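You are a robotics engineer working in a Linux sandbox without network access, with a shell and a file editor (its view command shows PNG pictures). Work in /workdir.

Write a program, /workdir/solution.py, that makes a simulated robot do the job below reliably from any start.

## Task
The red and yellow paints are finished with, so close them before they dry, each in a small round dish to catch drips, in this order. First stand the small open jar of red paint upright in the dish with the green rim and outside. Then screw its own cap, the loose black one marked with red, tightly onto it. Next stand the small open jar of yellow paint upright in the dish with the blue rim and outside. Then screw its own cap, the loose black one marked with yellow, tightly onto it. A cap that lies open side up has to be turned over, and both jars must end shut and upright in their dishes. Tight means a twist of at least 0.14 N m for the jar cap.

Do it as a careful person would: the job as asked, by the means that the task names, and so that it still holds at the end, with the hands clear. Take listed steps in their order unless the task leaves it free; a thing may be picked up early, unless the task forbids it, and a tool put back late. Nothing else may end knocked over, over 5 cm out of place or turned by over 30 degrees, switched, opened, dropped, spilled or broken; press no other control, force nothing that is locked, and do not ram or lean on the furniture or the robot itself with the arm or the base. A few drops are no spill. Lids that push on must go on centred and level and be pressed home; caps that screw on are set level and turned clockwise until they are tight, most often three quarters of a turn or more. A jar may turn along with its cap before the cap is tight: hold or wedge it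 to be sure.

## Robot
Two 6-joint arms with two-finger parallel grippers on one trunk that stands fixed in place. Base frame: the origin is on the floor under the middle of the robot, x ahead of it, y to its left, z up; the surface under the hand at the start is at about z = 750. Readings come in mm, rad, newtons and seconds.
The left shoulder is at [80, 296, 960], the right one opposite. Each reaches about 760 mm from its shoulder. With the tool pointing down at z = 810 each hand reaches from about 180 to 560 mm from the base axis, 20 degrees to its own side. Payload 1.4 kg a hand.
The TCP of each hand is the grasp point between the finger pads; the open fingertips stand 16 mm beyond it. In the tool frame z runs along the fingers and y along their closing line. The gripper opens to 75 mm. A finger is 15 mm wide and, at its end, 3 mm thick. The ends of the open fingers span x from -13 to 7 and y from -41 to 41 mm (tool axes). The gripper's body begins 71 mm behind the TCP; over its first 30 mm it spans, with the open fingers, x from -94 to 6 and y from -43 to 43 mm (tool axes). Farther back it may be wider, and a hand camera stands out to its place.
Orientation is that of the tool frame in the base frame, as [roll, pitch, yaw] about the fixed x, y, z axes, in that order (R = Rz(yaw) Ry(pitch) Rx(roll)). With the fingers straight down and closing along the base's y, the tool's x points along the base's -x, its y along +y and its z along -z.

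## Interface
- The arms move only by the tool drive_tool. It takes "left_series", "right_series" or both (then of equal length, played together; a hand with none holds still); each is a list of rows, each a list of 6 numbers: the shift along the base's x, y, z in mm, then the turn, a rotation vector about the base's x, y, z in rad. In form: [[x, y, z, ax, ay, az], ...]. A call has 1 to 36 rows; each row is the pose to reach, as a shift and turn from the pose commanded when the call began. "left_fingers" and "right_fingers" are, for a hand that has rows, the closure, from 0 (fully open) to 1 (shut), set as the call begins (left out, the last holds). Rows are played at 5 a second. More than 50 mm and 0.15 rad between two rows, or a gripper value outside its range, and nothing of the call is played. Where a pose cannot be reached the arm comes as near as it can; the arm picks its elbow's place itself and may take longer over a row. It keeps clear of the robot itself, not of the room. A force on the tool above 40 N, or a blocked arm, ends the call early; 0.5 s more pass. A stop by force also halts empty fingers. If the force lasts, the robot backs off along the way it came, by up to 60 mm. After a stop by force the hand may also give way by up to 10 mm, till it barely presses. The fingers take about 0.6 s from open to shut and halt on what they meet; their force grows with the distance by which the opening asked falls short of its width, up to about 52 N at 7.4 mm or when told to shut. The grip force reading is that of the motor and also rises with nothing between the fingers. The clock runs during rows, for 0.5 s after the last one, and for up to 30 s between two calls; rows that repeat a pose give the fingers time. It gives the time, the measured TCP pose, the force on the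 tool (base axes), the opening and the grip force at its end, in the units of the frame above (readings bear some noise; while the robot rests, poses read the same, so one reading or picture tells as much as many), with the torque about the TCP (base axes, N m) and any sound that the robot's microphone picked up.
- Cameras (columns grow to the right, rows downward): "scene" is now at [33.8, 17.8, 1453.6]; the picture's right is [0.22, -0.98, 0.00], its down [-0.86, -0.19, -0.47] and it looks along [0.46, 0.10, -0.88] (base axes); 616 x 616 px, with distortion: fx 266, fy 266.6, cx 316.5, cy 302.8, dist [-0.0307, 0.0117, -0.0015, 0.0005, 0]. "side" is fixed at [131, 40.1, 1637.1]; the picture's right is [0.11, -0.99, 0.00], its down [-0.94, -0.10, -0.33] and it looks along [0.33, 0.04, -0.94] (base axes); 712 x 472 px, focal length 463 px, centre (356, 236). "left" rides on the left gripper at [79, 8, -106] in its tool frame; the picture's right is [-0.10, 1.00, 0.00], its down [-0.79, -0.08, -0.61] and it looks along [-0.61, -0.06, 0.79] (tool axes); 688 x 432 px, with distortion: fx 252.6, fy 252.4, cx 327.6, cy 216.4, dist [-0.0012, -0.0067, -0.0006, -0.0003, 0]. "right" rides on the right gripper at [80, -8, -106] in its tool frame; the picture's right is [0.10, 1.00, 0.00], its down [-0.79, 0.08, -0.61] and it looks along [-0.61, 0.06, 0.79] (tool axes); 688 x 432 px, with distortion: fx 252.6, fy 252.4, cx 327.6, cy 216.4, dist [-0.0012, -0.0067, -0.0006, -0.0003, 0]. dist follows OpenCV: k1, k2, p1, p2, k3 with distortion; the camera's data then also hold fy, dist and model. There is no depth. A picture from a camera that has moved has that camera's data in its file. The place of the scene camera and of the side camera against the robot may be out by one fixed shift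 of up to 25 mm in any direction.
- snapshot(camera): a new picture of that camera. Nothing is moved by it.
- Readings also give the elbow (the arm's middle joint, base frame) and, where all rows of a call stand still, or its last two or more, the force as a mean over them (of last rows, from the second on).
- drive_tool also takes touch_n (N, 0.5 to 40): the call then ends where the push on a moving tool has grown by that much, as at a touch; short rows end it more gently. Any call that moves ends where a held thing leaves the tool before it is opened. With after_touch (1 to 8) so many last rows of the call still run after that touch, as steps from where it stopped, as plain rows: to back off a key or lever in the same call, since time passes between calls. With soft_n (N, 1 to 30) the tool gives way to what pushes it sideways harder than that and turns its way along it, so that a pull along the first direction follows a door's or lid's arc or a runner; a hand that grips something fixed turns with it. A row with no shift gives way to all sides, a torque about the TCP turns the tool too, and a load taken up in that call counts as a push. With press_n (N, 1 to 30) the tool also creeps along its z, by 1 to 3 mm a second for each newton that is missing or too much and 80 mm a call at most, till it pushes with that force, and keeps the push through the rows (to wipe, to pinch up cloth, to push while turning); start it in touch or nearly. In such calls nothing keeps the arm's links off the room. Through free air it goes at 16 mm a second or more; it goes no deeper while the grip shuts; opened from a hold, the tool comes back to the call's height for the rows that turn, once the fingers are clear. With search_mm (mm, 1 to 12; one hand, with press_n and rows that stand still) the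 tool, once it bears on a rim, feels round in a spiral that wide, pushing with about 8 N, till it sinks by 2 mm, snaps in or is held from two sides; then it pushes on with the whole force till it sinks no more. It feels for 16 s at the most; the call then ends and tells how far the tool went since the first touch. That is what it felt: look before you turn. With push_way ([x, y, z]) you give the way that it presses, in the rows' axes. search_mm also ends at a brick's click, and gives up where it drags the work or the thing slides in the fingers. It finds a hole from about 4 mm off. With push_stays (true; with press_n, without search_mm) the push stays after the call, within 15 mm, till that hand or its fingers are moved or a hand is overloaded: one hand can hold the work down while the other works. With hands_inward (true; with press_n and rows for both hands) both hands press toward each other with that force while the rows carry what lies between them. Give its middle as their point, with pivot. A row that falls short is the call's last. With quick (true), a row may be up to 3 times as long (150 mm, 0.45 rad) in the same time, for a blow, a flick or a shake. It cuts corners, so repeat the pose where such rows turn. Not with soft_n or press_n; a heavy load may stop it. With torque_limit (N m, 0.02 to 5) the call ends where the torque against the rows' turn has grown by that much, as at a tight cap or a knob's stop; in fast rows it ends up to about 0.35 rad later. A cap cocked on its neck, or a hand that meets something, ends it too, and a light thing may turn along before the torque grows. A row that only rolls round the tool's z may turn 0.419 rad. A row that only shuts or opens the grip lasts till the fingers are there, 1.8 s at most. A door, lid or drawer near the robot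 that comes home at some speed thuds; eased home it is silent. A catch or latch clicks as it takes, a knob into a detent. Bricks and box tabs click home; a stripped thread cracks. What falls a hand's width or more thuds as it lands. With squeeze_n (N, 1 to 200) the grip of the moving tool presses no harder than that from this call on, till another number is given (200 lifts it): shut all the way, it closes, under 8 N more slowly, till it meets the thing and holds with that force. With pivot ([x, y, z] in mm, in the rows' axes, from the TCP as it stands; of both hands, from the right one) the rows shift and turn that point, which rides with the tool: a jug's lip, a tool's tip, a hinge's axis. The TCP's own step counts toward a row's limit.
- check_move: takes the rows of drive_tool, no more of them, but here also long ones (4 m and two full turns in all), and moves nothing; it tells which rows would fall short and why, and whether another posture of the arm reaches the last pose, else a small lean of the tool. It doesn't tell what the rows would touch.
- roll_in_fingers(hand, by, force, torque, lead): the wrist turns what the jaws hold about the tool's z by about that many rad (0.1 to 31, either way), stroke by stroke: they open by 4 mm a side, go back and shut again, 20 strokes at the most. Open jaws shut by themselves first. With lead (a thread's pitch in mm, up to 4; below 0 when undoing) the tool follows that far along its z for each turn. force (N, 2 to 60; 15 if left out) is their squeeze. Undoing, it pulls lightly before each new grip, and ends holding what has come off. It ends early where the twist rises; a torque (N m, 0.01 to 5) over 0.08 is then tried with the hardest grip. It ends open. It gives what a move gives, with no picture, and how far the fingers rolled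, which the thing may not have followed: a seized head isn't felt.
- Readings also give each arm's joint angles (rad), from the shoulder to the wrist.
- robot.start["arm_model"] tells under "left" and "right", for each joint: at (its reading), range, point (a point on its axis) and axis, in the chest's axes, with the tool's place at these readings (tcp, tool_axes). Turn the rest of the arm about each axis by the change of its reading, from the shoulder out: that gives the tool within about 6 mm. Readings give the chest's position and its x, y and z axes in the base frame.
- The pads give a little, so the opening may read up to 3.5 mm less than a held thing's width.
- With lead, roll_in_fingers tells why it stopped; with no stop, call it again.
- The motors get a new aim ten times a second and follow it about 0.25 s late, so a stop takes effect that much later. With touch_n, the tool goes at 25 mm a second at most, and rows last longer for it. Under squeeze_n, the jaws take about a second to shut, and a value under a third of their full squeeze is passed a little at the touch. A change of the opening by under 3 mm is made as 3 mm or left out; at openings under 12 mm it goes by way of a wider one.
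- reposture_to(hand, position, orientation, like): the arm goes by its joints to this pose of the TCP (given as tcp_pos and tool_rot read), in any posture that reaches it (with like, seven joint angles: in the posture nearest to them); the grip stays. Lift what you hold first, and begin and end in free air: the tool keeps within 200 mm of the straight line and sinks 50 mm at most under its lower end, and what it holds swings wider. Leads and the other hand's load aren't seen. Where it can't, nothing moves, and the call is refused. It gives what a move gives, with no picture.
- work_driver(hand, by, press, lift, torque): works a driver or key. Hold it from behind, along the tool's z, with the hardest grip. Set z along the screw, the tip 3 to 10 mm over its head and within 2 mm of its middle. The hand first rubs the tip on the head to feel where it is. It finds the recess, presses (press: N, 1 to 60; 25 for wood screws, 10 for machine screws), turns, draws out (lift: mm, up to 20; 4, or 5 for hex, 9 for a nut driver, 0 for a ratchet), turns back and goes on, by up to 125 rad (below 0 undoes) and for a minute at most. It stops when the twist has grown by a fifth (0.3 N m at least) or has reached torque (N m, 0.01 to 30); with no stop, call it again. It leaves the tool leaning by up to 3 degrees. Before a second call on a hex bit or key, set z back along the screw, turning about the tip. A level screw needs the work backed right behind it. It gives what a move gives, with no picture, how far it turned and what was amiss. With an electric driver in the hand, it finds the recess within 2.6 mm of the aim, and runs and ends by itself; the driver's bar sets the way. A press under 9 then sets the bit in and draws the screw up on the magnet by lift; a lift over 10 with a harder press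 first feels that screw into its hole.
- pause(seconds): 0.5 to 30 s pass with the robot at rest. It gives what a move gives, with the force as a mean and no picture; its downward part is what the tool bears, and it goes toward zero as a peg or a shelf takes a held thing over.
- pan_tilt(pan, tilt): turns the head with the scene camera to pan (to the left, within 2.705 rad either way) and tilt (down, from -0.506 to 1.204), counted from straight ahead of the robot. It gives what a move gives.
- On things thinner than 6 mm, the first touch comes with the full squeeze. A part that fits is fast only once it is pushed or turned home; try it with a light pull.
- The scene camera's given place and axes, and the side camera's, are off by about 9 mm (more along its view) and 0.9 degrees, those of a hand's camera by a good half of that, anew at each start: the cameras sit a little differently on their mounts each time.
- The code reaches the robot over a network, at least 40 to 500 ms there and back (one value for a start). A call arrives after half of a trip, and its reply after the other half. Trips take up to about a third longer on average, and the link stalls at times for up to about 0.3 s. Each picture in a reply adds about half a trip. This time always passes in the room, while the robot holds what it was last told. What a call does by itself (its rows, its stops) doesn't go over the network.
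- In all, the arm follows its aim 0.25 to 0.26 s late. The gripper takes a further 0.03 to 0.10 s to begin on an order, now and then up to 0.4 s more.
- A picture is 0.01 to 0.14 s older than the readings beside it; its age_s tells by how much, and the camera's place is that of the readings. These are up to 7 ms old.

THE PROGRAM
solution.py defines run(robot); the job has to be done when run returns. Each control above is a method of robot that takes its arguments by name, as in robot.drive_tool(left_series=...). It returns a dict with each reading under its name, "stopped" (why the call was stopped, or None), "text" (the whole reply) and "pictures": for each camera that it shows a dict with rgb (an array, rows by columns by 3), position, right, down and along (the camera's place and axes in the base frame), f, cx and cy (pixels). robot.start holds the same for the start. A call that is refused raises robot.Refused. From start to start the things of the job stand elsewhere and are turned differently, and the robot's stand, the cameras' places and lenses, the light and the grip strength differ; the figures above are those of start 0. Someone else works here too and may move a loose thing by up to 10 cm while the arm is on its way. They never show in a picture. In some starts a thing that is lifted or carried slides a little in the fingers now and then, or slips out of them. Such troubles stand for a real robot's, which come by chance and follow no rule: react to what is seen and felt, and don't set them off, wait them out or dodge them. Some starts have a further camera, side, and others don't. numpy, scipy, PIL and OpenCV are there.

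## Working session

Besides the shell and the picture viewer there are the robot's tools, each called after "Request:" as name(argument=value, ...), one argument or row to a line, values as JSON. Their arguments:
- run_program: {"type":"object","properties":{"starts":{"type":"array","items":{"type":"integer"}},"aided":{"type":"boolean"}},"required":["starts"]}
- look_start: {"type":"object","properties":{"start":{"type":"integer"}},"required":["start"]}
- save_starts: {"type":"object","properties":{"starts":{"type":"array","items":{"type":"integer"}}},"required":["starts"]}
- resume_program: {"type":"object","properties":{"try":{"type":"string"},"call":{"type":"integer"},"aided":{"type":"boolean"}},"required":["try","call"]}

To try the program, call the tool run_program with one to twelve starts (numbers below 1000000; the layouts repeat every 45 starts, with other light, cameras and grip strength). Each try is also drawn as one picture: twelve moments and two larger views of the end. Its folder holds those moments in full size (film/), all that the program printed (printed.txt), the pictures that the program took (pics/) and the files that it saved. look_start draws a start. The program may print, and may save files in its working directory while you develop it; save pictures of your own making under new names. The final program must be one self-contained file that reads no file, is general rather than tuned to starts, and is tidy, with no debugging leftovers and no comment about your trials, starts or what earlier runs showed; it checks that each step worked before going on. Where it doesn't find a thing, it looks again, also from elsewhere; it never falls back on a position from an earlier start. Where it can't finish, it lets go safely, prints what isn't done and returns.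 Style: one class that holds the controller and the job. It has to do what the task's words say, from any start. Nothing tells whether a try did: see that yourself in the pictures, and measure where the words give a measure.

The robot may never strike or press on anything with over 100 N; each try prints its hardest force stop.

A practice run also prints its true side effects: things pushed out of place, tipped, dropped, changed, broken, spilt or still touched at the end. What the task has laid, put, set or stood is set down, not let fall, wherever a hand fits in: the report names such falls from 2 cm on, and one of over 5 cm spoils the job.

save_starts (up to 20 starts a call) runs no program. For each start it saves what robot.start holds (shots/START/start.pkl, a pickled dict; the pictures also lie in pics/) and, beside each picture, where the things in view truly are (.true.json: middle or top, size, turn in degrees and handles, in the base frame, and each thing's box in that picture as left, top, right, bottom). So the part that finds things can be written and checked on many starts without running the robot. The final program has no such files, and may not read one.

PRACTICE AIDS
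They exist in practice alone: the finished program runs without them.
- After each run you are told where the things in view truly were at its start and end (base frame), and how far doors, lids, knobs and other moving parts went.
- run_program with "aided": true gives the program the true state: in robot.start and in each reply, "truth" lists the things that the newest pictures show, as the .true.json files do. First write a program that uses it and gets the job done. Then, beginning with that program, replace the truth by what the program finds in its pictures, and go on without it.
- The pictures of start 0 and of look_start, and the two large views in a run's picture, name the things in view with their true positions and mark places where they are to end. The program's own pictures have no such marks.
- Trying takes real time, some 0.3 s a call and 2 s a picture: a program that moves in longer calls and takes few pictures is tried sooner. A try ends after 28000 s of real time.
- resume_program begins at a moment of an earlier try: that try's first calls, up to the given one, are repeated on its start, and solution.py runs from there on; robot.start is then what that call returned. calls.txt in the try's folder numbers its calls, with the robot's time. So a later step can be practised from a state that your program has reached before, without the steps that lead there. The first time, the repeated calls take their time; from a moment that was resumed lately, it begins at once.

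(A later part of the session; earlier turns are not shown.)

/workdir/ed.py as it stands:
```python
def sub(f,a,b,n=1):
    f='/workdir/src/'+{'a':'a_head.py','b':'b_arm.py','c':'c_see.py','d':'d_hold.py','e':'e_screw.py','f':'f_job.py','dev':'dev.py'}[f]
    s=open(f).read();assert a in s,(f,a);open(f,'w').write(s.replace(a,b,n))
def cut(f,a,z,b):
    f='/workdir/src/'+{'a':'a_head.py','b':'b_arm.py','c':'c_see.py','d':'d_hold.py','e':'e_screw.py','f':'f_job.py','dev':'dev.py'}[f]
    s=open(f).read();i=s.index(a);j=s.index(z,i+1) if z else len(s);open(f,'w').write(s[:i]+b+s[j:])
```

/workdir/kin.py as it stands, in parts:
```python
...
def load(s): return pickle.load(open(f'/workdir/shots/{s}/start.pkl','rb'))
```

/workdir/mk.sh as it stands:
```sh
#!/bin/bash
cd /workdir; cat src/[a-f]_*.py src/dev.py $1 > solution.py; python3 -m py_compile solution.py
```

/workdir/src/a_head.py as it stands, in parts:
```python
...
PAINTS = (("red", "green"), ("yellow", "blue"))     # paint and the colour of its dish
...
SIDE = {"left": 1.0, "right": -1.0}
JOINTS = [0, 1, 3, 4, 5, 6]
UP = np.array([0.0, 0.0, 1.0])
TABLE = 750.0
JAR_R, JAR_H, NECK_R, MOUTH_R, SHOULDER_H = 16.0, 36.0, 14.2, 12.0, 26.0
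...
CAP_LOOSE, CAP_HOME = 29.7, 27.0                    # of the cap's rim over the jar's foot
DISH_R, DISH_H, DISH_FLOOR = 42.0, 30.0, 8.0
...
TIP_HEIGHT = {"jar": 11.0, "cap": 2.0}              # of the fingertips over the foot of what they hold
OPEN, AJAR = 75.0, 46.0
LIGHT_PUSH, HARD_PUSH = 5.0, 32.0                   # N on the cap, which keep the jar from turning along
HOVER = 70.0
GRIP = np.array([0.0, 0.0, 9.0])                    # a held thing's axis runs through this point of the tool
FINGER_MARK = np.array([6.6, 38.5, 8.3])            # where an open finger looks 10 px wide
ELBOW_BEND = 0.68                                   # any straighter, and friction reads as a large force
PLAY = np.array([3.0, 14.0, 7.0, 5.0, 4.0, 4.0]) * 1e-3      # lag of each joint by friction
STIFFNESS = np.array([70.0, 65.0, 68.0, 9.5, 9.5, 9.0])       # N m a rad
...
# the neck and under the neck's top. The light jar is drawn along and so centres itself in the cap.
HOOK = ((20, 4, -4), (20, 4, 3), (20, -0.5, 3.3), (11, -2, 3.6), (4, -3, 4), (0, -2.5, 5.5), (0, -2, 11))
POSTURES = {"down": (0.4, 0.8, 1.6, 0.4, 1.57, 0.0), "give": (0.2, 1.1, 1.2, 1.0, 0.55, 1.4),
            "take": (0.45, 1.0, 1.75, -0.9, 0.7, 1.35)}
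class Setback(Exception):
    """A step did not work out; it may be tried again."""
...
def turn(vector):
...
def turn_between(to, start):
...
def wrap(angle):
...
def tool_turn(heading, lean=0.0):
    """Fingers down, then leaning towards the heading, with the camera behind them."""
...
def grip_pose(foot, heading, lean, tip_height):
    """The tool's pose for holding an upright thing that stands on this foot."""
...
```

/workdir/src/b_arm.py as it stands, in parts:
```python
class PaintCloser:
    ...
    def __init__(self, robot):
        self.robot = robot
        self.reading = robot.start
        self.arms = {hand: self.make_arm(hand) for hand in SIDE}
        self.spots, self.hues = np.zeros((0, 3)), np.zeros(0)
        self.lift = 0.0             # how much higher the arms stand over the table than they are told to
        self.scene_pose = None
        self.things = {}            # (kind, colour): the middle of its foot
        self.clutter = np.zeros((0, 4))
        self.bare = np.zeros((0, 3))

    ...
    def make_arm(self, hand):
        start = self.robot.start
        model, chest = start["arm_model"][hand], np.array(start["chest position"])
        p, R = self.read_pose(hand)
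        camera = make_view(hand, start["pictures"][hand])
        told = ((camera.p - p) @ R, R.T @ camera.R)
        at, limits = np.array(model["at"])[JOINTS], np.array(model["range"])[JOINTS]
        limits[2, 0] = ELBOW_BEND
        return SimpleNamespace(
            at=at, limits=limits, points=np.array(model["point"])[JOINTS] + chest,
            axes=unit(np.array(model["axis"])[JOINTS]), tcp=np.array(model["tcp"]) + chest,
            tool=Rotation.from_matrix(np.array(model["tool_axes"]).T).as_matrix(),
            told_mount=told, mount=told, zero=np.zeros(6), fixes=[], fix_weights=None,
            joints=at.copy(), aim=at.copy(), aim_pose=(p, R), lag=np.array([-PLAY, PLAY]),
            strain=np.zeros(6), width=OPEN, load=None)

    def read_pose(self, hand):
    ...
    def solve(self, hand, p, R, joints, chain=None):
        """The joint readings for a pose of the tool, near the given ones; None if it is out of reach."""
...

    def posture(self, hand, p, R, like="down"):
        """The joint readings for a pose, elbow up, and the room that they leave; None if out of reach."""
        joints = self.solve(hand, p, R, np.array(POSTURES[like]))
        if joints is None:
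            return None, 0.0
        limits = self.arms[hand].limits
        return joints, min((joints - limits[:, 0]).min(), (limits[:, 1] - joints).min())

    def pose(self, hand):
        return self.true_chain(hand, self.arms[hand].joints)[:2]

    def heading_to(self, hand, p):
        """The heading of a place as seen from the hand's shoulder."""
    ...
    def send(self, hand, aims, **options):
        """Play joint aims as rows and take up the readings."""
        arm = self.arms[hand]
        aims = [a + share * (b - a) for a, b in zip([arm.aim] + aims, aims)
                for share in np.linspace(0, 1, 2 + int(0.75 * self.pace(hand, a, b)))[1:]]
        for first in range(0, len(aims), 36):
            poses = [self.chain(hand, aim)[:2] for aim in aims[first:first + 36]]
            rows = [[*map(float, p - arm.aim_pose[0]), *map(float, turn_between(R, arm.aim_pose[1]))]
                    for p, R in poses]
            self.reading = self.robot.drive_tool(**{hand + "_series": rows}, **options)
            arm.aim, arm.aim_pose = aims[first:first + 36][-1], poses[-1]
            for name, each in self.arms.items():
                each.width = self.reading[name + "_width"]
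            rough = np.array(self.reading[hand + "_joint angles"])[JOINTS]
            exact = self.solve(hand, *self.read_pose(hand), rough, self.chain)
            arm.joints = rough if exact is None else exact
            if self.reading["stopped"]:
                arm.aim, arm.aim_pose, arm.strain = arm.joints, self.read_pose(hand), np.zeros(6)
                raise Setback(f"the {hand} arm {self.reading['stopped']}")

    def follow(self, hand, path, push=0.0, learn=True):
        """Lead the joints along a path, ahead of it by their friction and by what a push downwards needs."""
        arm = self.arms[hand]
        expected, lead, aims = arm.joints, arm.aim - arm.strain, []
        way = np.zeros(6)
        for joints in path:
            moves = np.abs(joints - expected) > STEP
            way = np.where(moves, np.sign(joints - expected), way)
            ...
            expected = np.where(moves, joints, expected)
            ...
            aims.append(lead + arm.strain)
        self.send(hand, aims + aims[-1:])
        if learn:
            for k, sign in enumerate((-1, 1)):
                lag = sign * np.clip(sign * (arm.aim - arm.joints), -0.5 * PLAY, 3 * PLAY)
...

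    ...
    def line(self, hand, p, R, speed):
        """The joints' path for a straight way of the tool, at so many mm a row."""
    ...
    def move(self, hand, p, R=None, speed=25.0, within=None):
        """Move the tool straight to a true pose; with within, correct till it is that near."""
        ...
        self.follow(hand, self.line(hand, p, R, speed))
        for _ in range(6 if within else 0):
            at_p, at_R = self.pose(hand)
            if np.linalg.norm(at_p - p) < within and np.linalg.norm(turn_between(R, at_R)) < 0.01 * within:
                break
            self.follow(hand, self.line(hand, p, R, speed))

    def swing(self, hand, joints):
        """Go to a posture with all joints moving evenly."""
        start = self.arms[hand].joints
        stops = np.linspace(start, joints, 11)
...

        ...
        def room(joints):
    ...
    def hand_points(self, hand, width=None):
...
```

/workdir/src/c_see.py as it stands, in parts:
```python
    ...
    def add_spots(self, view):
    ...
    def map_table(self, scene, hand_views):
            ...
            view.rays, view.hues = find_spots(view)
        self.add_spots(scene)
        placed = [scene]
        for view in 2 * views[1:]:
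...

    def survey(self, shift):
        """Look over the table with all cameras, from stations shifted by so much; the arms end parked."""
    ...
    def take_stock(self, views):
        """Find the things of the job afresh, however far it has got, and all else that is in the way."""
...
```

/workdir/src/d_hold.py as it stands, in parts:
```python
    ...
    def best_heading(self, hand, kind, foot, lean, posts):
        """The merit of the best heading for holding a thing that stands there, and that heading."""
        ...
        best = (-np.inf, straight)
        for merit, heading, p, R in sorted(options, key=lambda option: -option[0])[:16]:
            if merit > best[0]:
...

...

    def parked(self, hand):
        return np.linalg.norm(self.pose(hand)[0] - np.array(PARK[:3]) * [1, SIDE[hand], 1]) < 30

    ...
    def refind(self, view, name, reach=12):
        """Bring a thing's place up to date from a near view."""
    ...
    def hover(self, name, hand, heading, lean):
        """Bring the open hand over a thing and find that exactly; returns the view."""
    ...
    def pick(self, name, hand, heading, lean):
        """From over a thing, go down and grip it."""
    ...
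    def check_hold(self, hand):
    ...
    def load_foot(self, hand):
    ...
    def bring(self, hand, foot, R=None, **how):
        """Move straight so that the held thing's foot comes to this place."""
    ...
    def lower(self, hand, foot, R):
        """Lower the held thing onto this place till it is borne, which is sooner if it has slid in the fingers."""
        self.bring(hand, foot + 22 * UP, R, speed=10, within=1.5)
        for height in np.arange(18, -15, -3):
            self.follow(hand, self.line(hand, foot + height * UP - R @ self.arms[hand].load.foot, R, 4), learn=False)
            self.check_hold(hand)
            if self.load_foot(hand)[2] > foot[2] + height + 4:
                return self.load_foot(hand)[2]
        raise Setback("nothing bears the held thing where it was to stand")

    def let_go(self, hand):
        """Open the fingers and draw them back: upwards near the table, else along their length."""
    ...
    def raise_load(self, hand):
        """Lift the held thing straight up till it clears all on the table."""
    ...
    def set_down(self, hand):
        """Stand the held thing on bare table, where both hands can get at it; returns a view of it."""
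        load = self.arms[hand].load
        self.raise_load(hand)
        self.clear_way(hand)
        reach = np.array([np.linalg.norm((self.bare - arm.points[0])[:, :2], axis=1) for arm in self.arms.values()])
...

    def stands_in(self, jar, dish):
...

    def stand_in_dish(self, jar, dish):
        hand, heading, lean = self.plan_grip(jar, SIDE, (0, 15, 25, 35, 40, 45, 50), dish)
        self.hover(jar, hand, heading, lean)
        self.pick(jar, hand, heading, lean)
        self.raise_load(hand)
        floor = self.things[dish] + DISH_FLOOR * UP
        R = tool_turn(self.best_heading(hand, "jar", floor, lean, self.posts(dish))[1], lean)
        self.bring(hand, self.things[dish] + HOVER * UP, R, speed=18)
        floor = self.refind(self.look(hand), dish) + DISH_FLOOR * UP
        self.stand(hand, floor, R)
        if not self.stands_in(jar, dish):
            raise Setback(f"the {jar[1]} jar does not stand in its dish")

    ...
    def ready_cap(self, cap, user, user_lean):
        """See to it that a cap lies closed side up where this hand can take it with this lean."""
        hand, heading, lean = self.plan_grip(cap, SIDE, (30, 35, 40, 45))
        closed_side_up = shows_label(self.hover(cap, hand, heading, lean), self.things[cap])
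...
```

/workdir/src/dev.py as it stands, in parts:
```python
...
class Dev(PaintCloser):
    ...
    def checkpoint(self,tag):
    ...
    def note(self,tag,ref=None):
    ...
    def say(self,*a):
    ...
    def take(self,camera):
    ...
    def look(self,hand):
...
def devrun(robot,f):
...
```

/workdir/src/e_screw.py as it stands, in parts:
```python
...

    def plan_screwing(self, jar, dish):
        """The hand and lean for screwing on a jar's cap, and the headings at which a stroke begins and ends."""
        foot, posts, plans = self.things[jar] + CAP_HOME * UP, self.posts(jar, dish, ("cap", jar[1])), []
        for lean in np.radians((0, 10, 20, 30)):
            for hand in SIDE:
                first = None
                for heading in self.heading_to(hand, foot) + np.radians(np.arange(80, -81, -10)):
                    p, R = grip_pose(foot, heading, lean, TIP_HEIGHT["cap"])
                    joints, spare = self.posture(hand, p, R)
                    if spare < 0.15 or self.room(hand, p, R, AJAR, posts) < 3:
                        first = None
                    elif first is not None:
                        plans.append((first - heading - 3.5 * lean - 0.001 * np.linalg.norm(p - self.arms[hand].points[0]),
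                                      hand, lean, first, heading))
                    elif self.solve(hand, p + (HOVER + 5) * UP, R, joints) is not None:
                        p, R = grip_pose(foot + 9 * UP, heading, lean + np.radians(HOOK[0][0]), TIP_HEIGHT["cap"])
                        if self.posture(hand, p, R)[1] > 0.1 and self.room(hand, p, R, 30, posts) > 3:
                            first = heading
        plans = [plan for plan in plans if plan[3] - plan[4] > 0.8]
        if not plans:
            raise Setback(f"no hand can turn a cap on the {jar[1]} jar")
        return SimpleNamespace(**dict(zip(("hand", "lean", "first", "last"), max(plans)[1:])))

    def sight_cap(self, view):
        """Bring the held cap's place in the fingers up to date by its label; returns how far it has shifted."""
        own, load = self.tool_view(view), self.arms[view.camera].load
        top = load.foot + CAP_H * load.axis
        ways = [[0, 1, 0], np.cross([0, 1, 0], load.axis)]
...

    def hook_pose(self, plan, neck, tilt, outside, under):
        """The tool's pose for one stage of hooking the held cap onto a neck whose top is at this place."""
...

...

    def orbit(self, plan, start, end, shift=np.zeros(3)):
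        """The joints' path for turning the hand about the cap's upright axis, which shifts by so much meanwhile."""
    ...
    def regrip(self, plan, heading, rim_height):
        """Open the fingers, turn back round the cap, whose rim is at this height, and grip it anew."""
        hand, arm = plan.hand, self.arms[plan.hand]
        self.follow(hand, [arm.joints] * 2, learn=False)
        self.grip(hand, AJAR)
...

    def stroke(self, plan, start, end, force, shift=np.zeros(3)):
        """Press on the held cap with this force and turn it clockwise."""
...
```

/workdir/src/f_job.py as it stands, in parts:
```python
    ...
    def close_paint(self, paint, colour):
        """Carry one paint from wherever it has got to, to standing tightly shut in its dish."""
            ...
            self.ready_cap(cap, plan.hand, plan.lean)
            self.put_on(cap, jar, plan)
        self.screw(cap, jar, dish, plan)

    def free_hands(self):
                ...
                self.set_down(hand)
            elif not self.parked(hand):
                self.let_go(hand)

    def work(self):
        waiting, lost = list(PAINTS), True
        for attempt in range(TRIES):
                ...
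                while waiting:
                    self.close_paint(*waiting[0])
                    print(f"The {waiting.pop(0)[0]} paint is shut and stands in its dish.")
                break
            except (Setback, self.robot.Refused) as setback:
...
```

```bash
cd /workdir && python3 - <<'EOF'
from ed import *
# constants
sub('a','LIGHT_PUSH, HARD_PUSH = 5.0, 32.0                   # N on the cap, which keep the jar from turning along',
 'LIGHT_PUSH, HARD_PUSH = 10.0, 35.0                  # N on the cap, which keep the jar from turning along\nTIGHT = 0.15                                        # N m, a little over what is asked')
sub('a',"ELBOW_BEND = 0.68                                   # any straighter, and friction reads as a large force",
 "ELBOW = (0.54, 0.7, 2.52)                           # least bend (friction reads as a large force near it), working range\nTRUNK_R = 200.0                                     # the hands keep this far from the robot's axis")
sub('a',"HOOK = ((20, 4, -4), (20, 4, 3), (20, -0.5, 3.3), (11, -2, 3.6), (4, -3, 4), (0, -2.5, 5.5), (0, -2, 11))",
 "HOOK = ((20, 5, -4), (20, 5, 3), (20, -1.5, 3), (14, -4.5, 3), (4, -9, 3), (0, -10, 4.5), (0, -9, 11))")
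sub('b',"limits[2, 0] = ELBOW_BEND","limits[2, 0] = ELBOW[0]")
cut('b','    def posture(self','    def pose(self','''    def posture(self, hand, p, R, like="down"):
        """The joint readings for a pose, elbow up, or None; and the angle that the arm has to spare there."""
        joints = self.solve(hand, p, R, np.array(POSTURES[like]))
        if joints is None:
            return None, -1.0
        limits = self.arms[hand].limits
        off_axis = np.linalg.norm((p + self.hand_points(hand, AJAR) @ R.T)[:, :2], axis=1).min()
        return joints, min((joints - limits[:, 0]).min() - 0.04, (limits[:, 1] - joints).min() - 0.04,
                           joints[2] - ELBOW[1], ELBOW[2] - joints[2], (off_axis - TRUNK_R) / 100)

''')
cut('b','            for name, each in self.arms.items():','    def follow(','''            self.read_joints(hand)
            if self.reading["stopped"]:
                self.aim_here(hand)
                raise Setback(f"the {hand} arm {self.reading['stopped']}")

    def read_joints(self, hand):
        for name, arm in self.arms.items():
            arm.width = self.reading[name + "_width"]
        rough = np.array(self.reading[hand + "_joint angles"])[JOINTS]
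        exact = self.solve(hand, *self.read_pose(hand), rough, self.chain)
        self.arms[hand].joints = rough if exact is None else exact

    def aim_here(self, hand):
        arm = self.arms[hand]
        arm.aim, arm.aim_pose, arm.strain = arm.joints, self.read_pose(hand), np.zeros(6)

    def give_up_move(self, hand):
        """The arm has fallen short of its aim: command it to where it is."""
        self.aim_here(hand)
        self.reading = self.robot.reposture_to(
            hand=hand, position=self.reading[hand + "_tcp_pos"], orientation=self.reading[hand + "_tool_rot"],
            like=self.reading[hand + "_joint angles"])
        self.read_joints(hand)
        raise Setback(f"the {hand} arm does not get to its aim")

''')
sub('b','''    def follow(self, hand, path, push=0.0, learn=True):
        """Lead the joints along a path, ahead of it by their friction and by what a push downwards needs."""''',
'''    def follow(self, hand, path, push=0.0, free=True):
        """Lead the joints along a path, ahead of it by their friction and by what a push downwards needs.

        In free air, how far they trail tells their friction for the next time.
        """''')
sub('b','''        if learn:
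''','''        if free:
            if np.abs(arm.aim - arm.joints).max() > 0.07:
                self.give_up_move(hand)
''')
cut('b','        for _ in range(6 if within else 0):','    def swing(','''        for _ in range(6 if within else 0):
            at_p, at_R = self.pose(hand)
            if np.linalg.norm(at_p - p) < within and np.linalg.norm(turn_between(R, at_R)) < 0.01 * within:
                break
            self.follow(hand, self.line(hand, p, R, speed))
        if within and np.linalg.norm(self.pose(hand)[0] - p) > 8:
            self.give_up_move(hand)

''')
sub('c','''        self.add_spots(scene)
''','''        self.spots, self.hues = np.zeros((0, 3)), np.zeros(0)
        self.add_spots(scene)
''')
cut('d','''        for merit, heading, p, R in sorted(options''','    def parked(','''        for merit, heading, p, R in sorted(options, key=lambda option: -option[0])[:24]:
            if merit > best[0]:
                spare = self.posture(hand, p, R)[1]
                if spare > 0 and self.posture(hand, p + HOVER * UP, R)[1] > 0:
                    best = max(best, (merit - 20 * max(0.2 - spare, 0), heading))
        return best

    def plan_grip(self, name, hands, leans, goal=None):
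        """The hand, heading and lean for taking a thing and, if there is a goal, for bringing it there."""
        plans = []
        for hand in hands:
            for lean in np.radians(leans):
                merit, heading = self.best_heading(hand, name[0], self.things[name], lean, self.posts(name))
                if goal and np.isfinite(merit):
                    foot = self.things[goal] + DISH_FLOOR * UP
                    merit = min(merit, self.best_heading(hand, name[0], foot, lean, self.posts(name, goal))[0])
                plans.append((merit - 3 * lean, hand, heading, lean))
        merit, *plan = max(plans)
        if merit < -12:
            raise Setback(f"no hand can get at the {name[1]} {name[0]}")
        return plan

''')
sub('d','''        for height in np.arange(18, -15, -3):
            self.follow(hand, self.line(hand, foot + height * UP - R @ self.arms[hand].load.foot, R, 4), learn=False)
            self.check_hold(hand)
            if self.load_foot(hand)[2] > foot[2] + height + 4:
                return self.load_foot(hand)[2]
        raise Setback("nothing bears the held thing where it was to stand")
''','''        for height in np.arange(18, -15, -3):
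            self.follow(hand, self.line(hand, foot + height * UP - R @ load.foot, R, 4), free=False)
            self.check_hold(hand)
            if self.load_foot(hand)[2] > foot[2] + height + 4:
                break
        if not -9 < self.load_foot(hand)[2] - foot[2] < 19:
            raise Setback(f"the {load.name[1]} {load.name[0]} is not borne where it was to stand")
''')
sub('d','''        self.bring(hand, foot + 22 * UP, R, speed=10, within=1.5)
''','''        load = self.arms[hand].load
        self.bring(hand, foot + 22 * UP, R, speed=10, within=1.5)
''')
cut('d','    def stand_in_dish(','        self.hover(jar, hand','''    def stand_in_dish(self, jar, dish):
        """Carry a jar to its dish; by way of a bare place if no one grip suits both ends."""
        try:
            hand, heading, lean = self.plan_grip(jar, SIDE, JAR_LEANS, dish)
        except Setback:
            plan = self.plan_grip(jar, SIDE, JAR_LEANS)
            self.hover(jar, *plan)
            self.pick(jar, *plan)
            self.set_down(plan[0])
            hand, heading, lean = self.plan_grip(jar, SIDE, JAR_LEANS, dish)
''')
sub('d',"self.plan_grip(cap, SIDE, (30, 35, 40, 45))","self.plan_grip(cap, SIDE, CAP_LEANS)")
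sub('a',"HOVER = 70.0\n","HOVER = 70.0\nJAR_LEANS, CAP_LEANS = (0, 15, 25, 35, 40, 45, 50), (30, 35, 40, 45)        # degrees\n")
cut('e','    def plan_screwing(','    def sight_cap(','''    def plan_screwing(self, jar, dish):
        """The hand and lean for screwing on a jar's cap, and the headings of a stroke and for hooking the cap on."""
        foot, posts, plans = self.things[jar] + CAP_HOME * UP, self.posts(jar, dish, ("cap", jar[1])), []

        def suits(hand, heading, lean, rise, width):
            p, R = grip_pose(foot + rise * UP, heading, lean, TIP_HEIGHT["cap"])
            return self.posture(hand, p, R)[1] > 0.08 and self.room(hand, p, R, width, posts) > 3

        for lean in np.radians((0, 10, 20, 30)):
            for hand in SIDE:
                first, hooks = None, []
                for heading in self.heading_to(hand, foot) + np.radians(np.arange(80, -81, -10)):
                    if not suits(hand, heading, lean, 0, AJAR):
                        first, hooks = None, []
                        continue
                    first = heading if first is None else first
                    if suits(hand, heading, lean, 64, 30) and suits(hand, heading, lean + np.radians(HOOK[0][0]), 9, 30):
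                        hooks = hooks + [heading]
                    if hooks and first - heading > 0.8:
                        reach = np.linalg.norm(foot - self.arms[hand].points[0])
                        plans.append(SimpleNamespace(hand=hand, lean=lean, first=first, last=heading, hooks=hooks,
                                                     merit=first - heading - 3.5 * lean - 0.001 * reach))
        if not plans:
            raise Setback(f"no hand can turn a cap on the {jar[1]} jar")
        return max(plans, key=lambda plan: plan.merit)

''')
cut('e','    def hook_pose(','    def orbit(','''    def hook_pose(self, plan, heading, neck, tilt, outside, under):
        """The tool's pose for one stage of hooking the held cap onto a neck whose top is at this place."""
        R, ahead = tool_turn(heading, plan.lean + np.radians(tilt)), turn(heading * UP)[:, 0]
        foot = neck - (NECK_R + outside) * ahead - under * UP + R @ tool_turn(heading, plan.lean).T @ ahead * NECK_R
        return foot - R @ self.arms[plan.hand].load.foot, R

    def hook_on(self, jar, dish, plan, aside):
        """Hook the held cap's rim over the jar's neck at a tilt, aiming so far aside, and level it; True if it sank on."""
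        hand, off_middle = plan.hand, (self.things[jar] - self.things[dish])[:2]
        heading = min(plan.hooks, key=lambda h: max(np.linalg.norm(off_middle + 8 * turn(h * UP)[:2, 0]), 9) - 0.2 * h)
        self.bring(hand, self.things[jar] + (JAR_H + 55) * UP, tool_turn(heading, plan.lean), speed=18, within=1.5)
        view = self.look(hand)
        if self.sight_cap(view) > 1.0:
            raise Setback(f"the {jar[1]} cap has slid in the fingers")
        neck = self.refind(view, jar) + JAR_H * UP + aside * turn(heading * UP)[:, 1]
        self.move(hand, *self.hook_pose(plan, heading, neck, *HOOK[0]), speed=12, within=1.2)
        self.note("above", neck)
        stages = [stage for a, b in zip(HOOK, HOOK[1:]) for stage in np.linspace(a, b, 5)[1:]]
        self.follow(hand, self.path(hand, [self.hook_pose(plan, heading, neck, *stage) for stage in stages]), free=False)
        self.check_hold(hand)
        self.note("down", neck)
        self.things[jar][:2] = self.load_foot(hand)[:2]
        return 3.5 < neck[2] - self.load_foot(hand)[2] < 9

    def put_on(self, cap, jar, dish, plan):
        """Take the cap and set it level on the jar's neck."""
        hand = plan.hand
        heading = self.plan_grip(cap, [hand], [np.degrees(plan.lean)])[1]
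        self.hover(cap, hand, heading, plan.lean)
        self.pick(cap, hand, heading, plan.lean)
        self.sight_cap(self.take(hand))
        self.raise_load(hand)
        for aside in (0, 0, 1.5, -1.5, 0, 2.5, -2.5):
            if self.hook_on(jar, dish, plan, aside):
                return
            self.bring(hand, self.load_foot(hand) + 15 * UP, speed=6)
        raise Setback(f"the {cap[1]} cap does not go onto its jar")

''')
sub('e',"def orbit(self, plan, start, end, shift=np.zeros(3)):","def orbit(self, plan, start, end, shift=0.0):")
sub('e',"self.follow(hand, [arm.joints] * 2, learn=False)","self.follow(hand, [arm.joints] * 2, free=False)")
cut('e','    def stroke(',None,'''    def stroke(self, plan, start, end, force, shift=0.0):
        """Press on the held cap with this force and turn it clockwise; returns the twist that the wrist felt.

        The twist counts as none if the cap slid in the fingers, which might then have turned the jar itself.
        """
        hand, arm = plan.hand, self.arms[plan.hand]
        self.sight_cap(self.take(hand))
        self.note("before")
        path, still, push = self.orbit(plan, start, end, shift), [arm.joints] * 2, force
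        if force > LIGHT_PUSH:
            self.follow(hand, still, push=0.75 * force, free=False)
            felt = max(self.reading[hand + "_contact_force"][2], 1)
            push = np.clip(0.75 * force ** 2 / felt, 0.9 * force, 1.1 * force)
            self.follow(hand, still, push=push, free=False)
            self.note("press %.1f %.1f" % (felt, push))
        self.follow(hand, path, push=push, free=False)
        trail = np.sign(path[-1][5] - path[0][5]) * (arm.aim - arm.joints)[5]
        twist = (trail - PLAY[5]) * STIFFNESS[5] / np.cos(plan.lean)
        self.note("turned twist %.3f" % twist)
        self.follow(hand, path[-1:] * 2, free=False)
        slid = self.sight_cap(self.take(hand)) > 1.5
        self.note("after")
        return 0.0 if slid else twist

    def run_down(self, jar, dish, plan):
        """Turn the held cap by well over its thread's length, and draw the jar to the middle of its dish."""
        turned, start = 0.0, plan.first + wrap(self.heading(plan.hand) - plan.first)
        while turned < 7.0:
            if start < plan.last + 0.6:
                start = plan.first
                self.regrip(plan, start, self.things[jar][2] + max(CAP_HOME, CAP_LOOSE - 0.45 * turned))
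            to_middle = np.clip(self.things[dish] - self.load_foot(plan.hand), -5, 5) * [1, 1, 0]
            self.stroke(plan, start, plan.last, LIGHT_PUSH, to_middle)
            turned, start = turned + start - plan.last, plan.last

    def tighten(self, jar, plan):
        """Make short strokes under a hard push till two of them have met with the twist that is asked."""
        middle, twists = (plan.first + plan.last) / 2, []
        while sum(twist > TIGHT for twist in twists) < 2:
            if len(twists) == 6:
                raise Setback(f"the {jar[1]} cap takes only {max(twists):.2f} N m")
            self.regrip(plan, middle + 0.39, self.things[jar][2] + CAP_HOME)
            twists.append(self.stroke(plan, middle + 0.39, middle - 0.39, HARD_PUSH))
        return max(twists)

    def screw(self, cap, jar, dish, plan):
        """Turn the cap, which the hand holds on the jar, till it is tight; returns the twist."""
        hand = plan.hand
        try:
            self.run_down(jar, dish, plan)
            twist = self.tighten(jar, plan)
        finally:
            self.things[jar][:2] = self.load_foot(hand)[:2]
            self.things[cap] = self.things[jar] + CAP_HOME * UP
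            self.let_go(hand)
        view = self.look(hand)
        self.things[jar] = self.refind(view, cap) - CAP_HOME * UP
        self.refind(view, dish)
        if not self.stands_in(jar, dish):
            raise Setback(f"the {jar[1]} jar does not stand in its dish")
        return twist
''')
sub('f',"self.put_on(cap, jar, plan)\n        self.screw(cap, jar, dish, plan)","""self.put_on(cap, jar, dish, plan)
        twist = self.screw(cap, jar, dish, plan)
        print(f"The {paint} paint stands in the {colour} dish, shut with about {twist:.2f} N m.")""")
sub('f',"""                    self.close_paint(*waiting[0])
                    print(f"The {waiting.pop(0)[0]} paint is shut and stands in its dish.")
""","""                    self.close_paint(*waiting[0])
                    del waiting[0]
""")
sub('f',"            elif not self.parked(hand):\n","            elif self.pose(hand)[0][2] < TABLE + 130:\n")
sub('f',"waiting, lost = list(PAINTS), True","waiting = list(PAINTS)")
EOF
grep -n "learn" src/*.py; sed -n '/def send/,/def read_joints/p' src/b_arm.py
cat > t14.py <<'EOF'
def run(robot):
    def f(d):
        d.take_stock(d.survey(np.zeros(5)));d.checkpoint('stock');d.say(d.things)
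        d.say('TRUTH',[(t['name'],t['centre'],t['tilt']) for v in d.views[:1] for t in (v.truth if hasattr(v,'truth') else v['truth'])])
    devrun(robot,f)
EOF
./mk.sh t14.py
```

```text
    def send(self, hand, aims, **options):
        """Play joint aims as rows and take up the readings."""
        arm = self.arms[hand]
        aims = [a + share * (b - a) for a, b in zip([arm.aim] + aims, aims)
                for share in np.linspace(0, 1, 2 + int(0.75 * self.pace(hand, a, b)))[1:]]
        for first in range(0, len(aims), 36):
            poses = [self.chain(hand, aim)[:2] for aim in aims[first:first + 36]]
            rows = [[*map(float, p - arm.aim_pose[0]), *map(float, turn_between(R, arm.aim_pose[1]))]
                    for p, R in poses]
            self.reading = self.robot.drive_tool(**{hand + "_series": rows}, **options)
            arm.aim, arm.aim_pose = aims[first:first + 36][-1], poses[-1]
            self.read_joints(hand)
            if self.reading["stopped"]:
                self.aim_here(hand)
                raise Setback(f"the {hand} arm {self.reading['stopped']}")

    def read_joints(self, hand):
```

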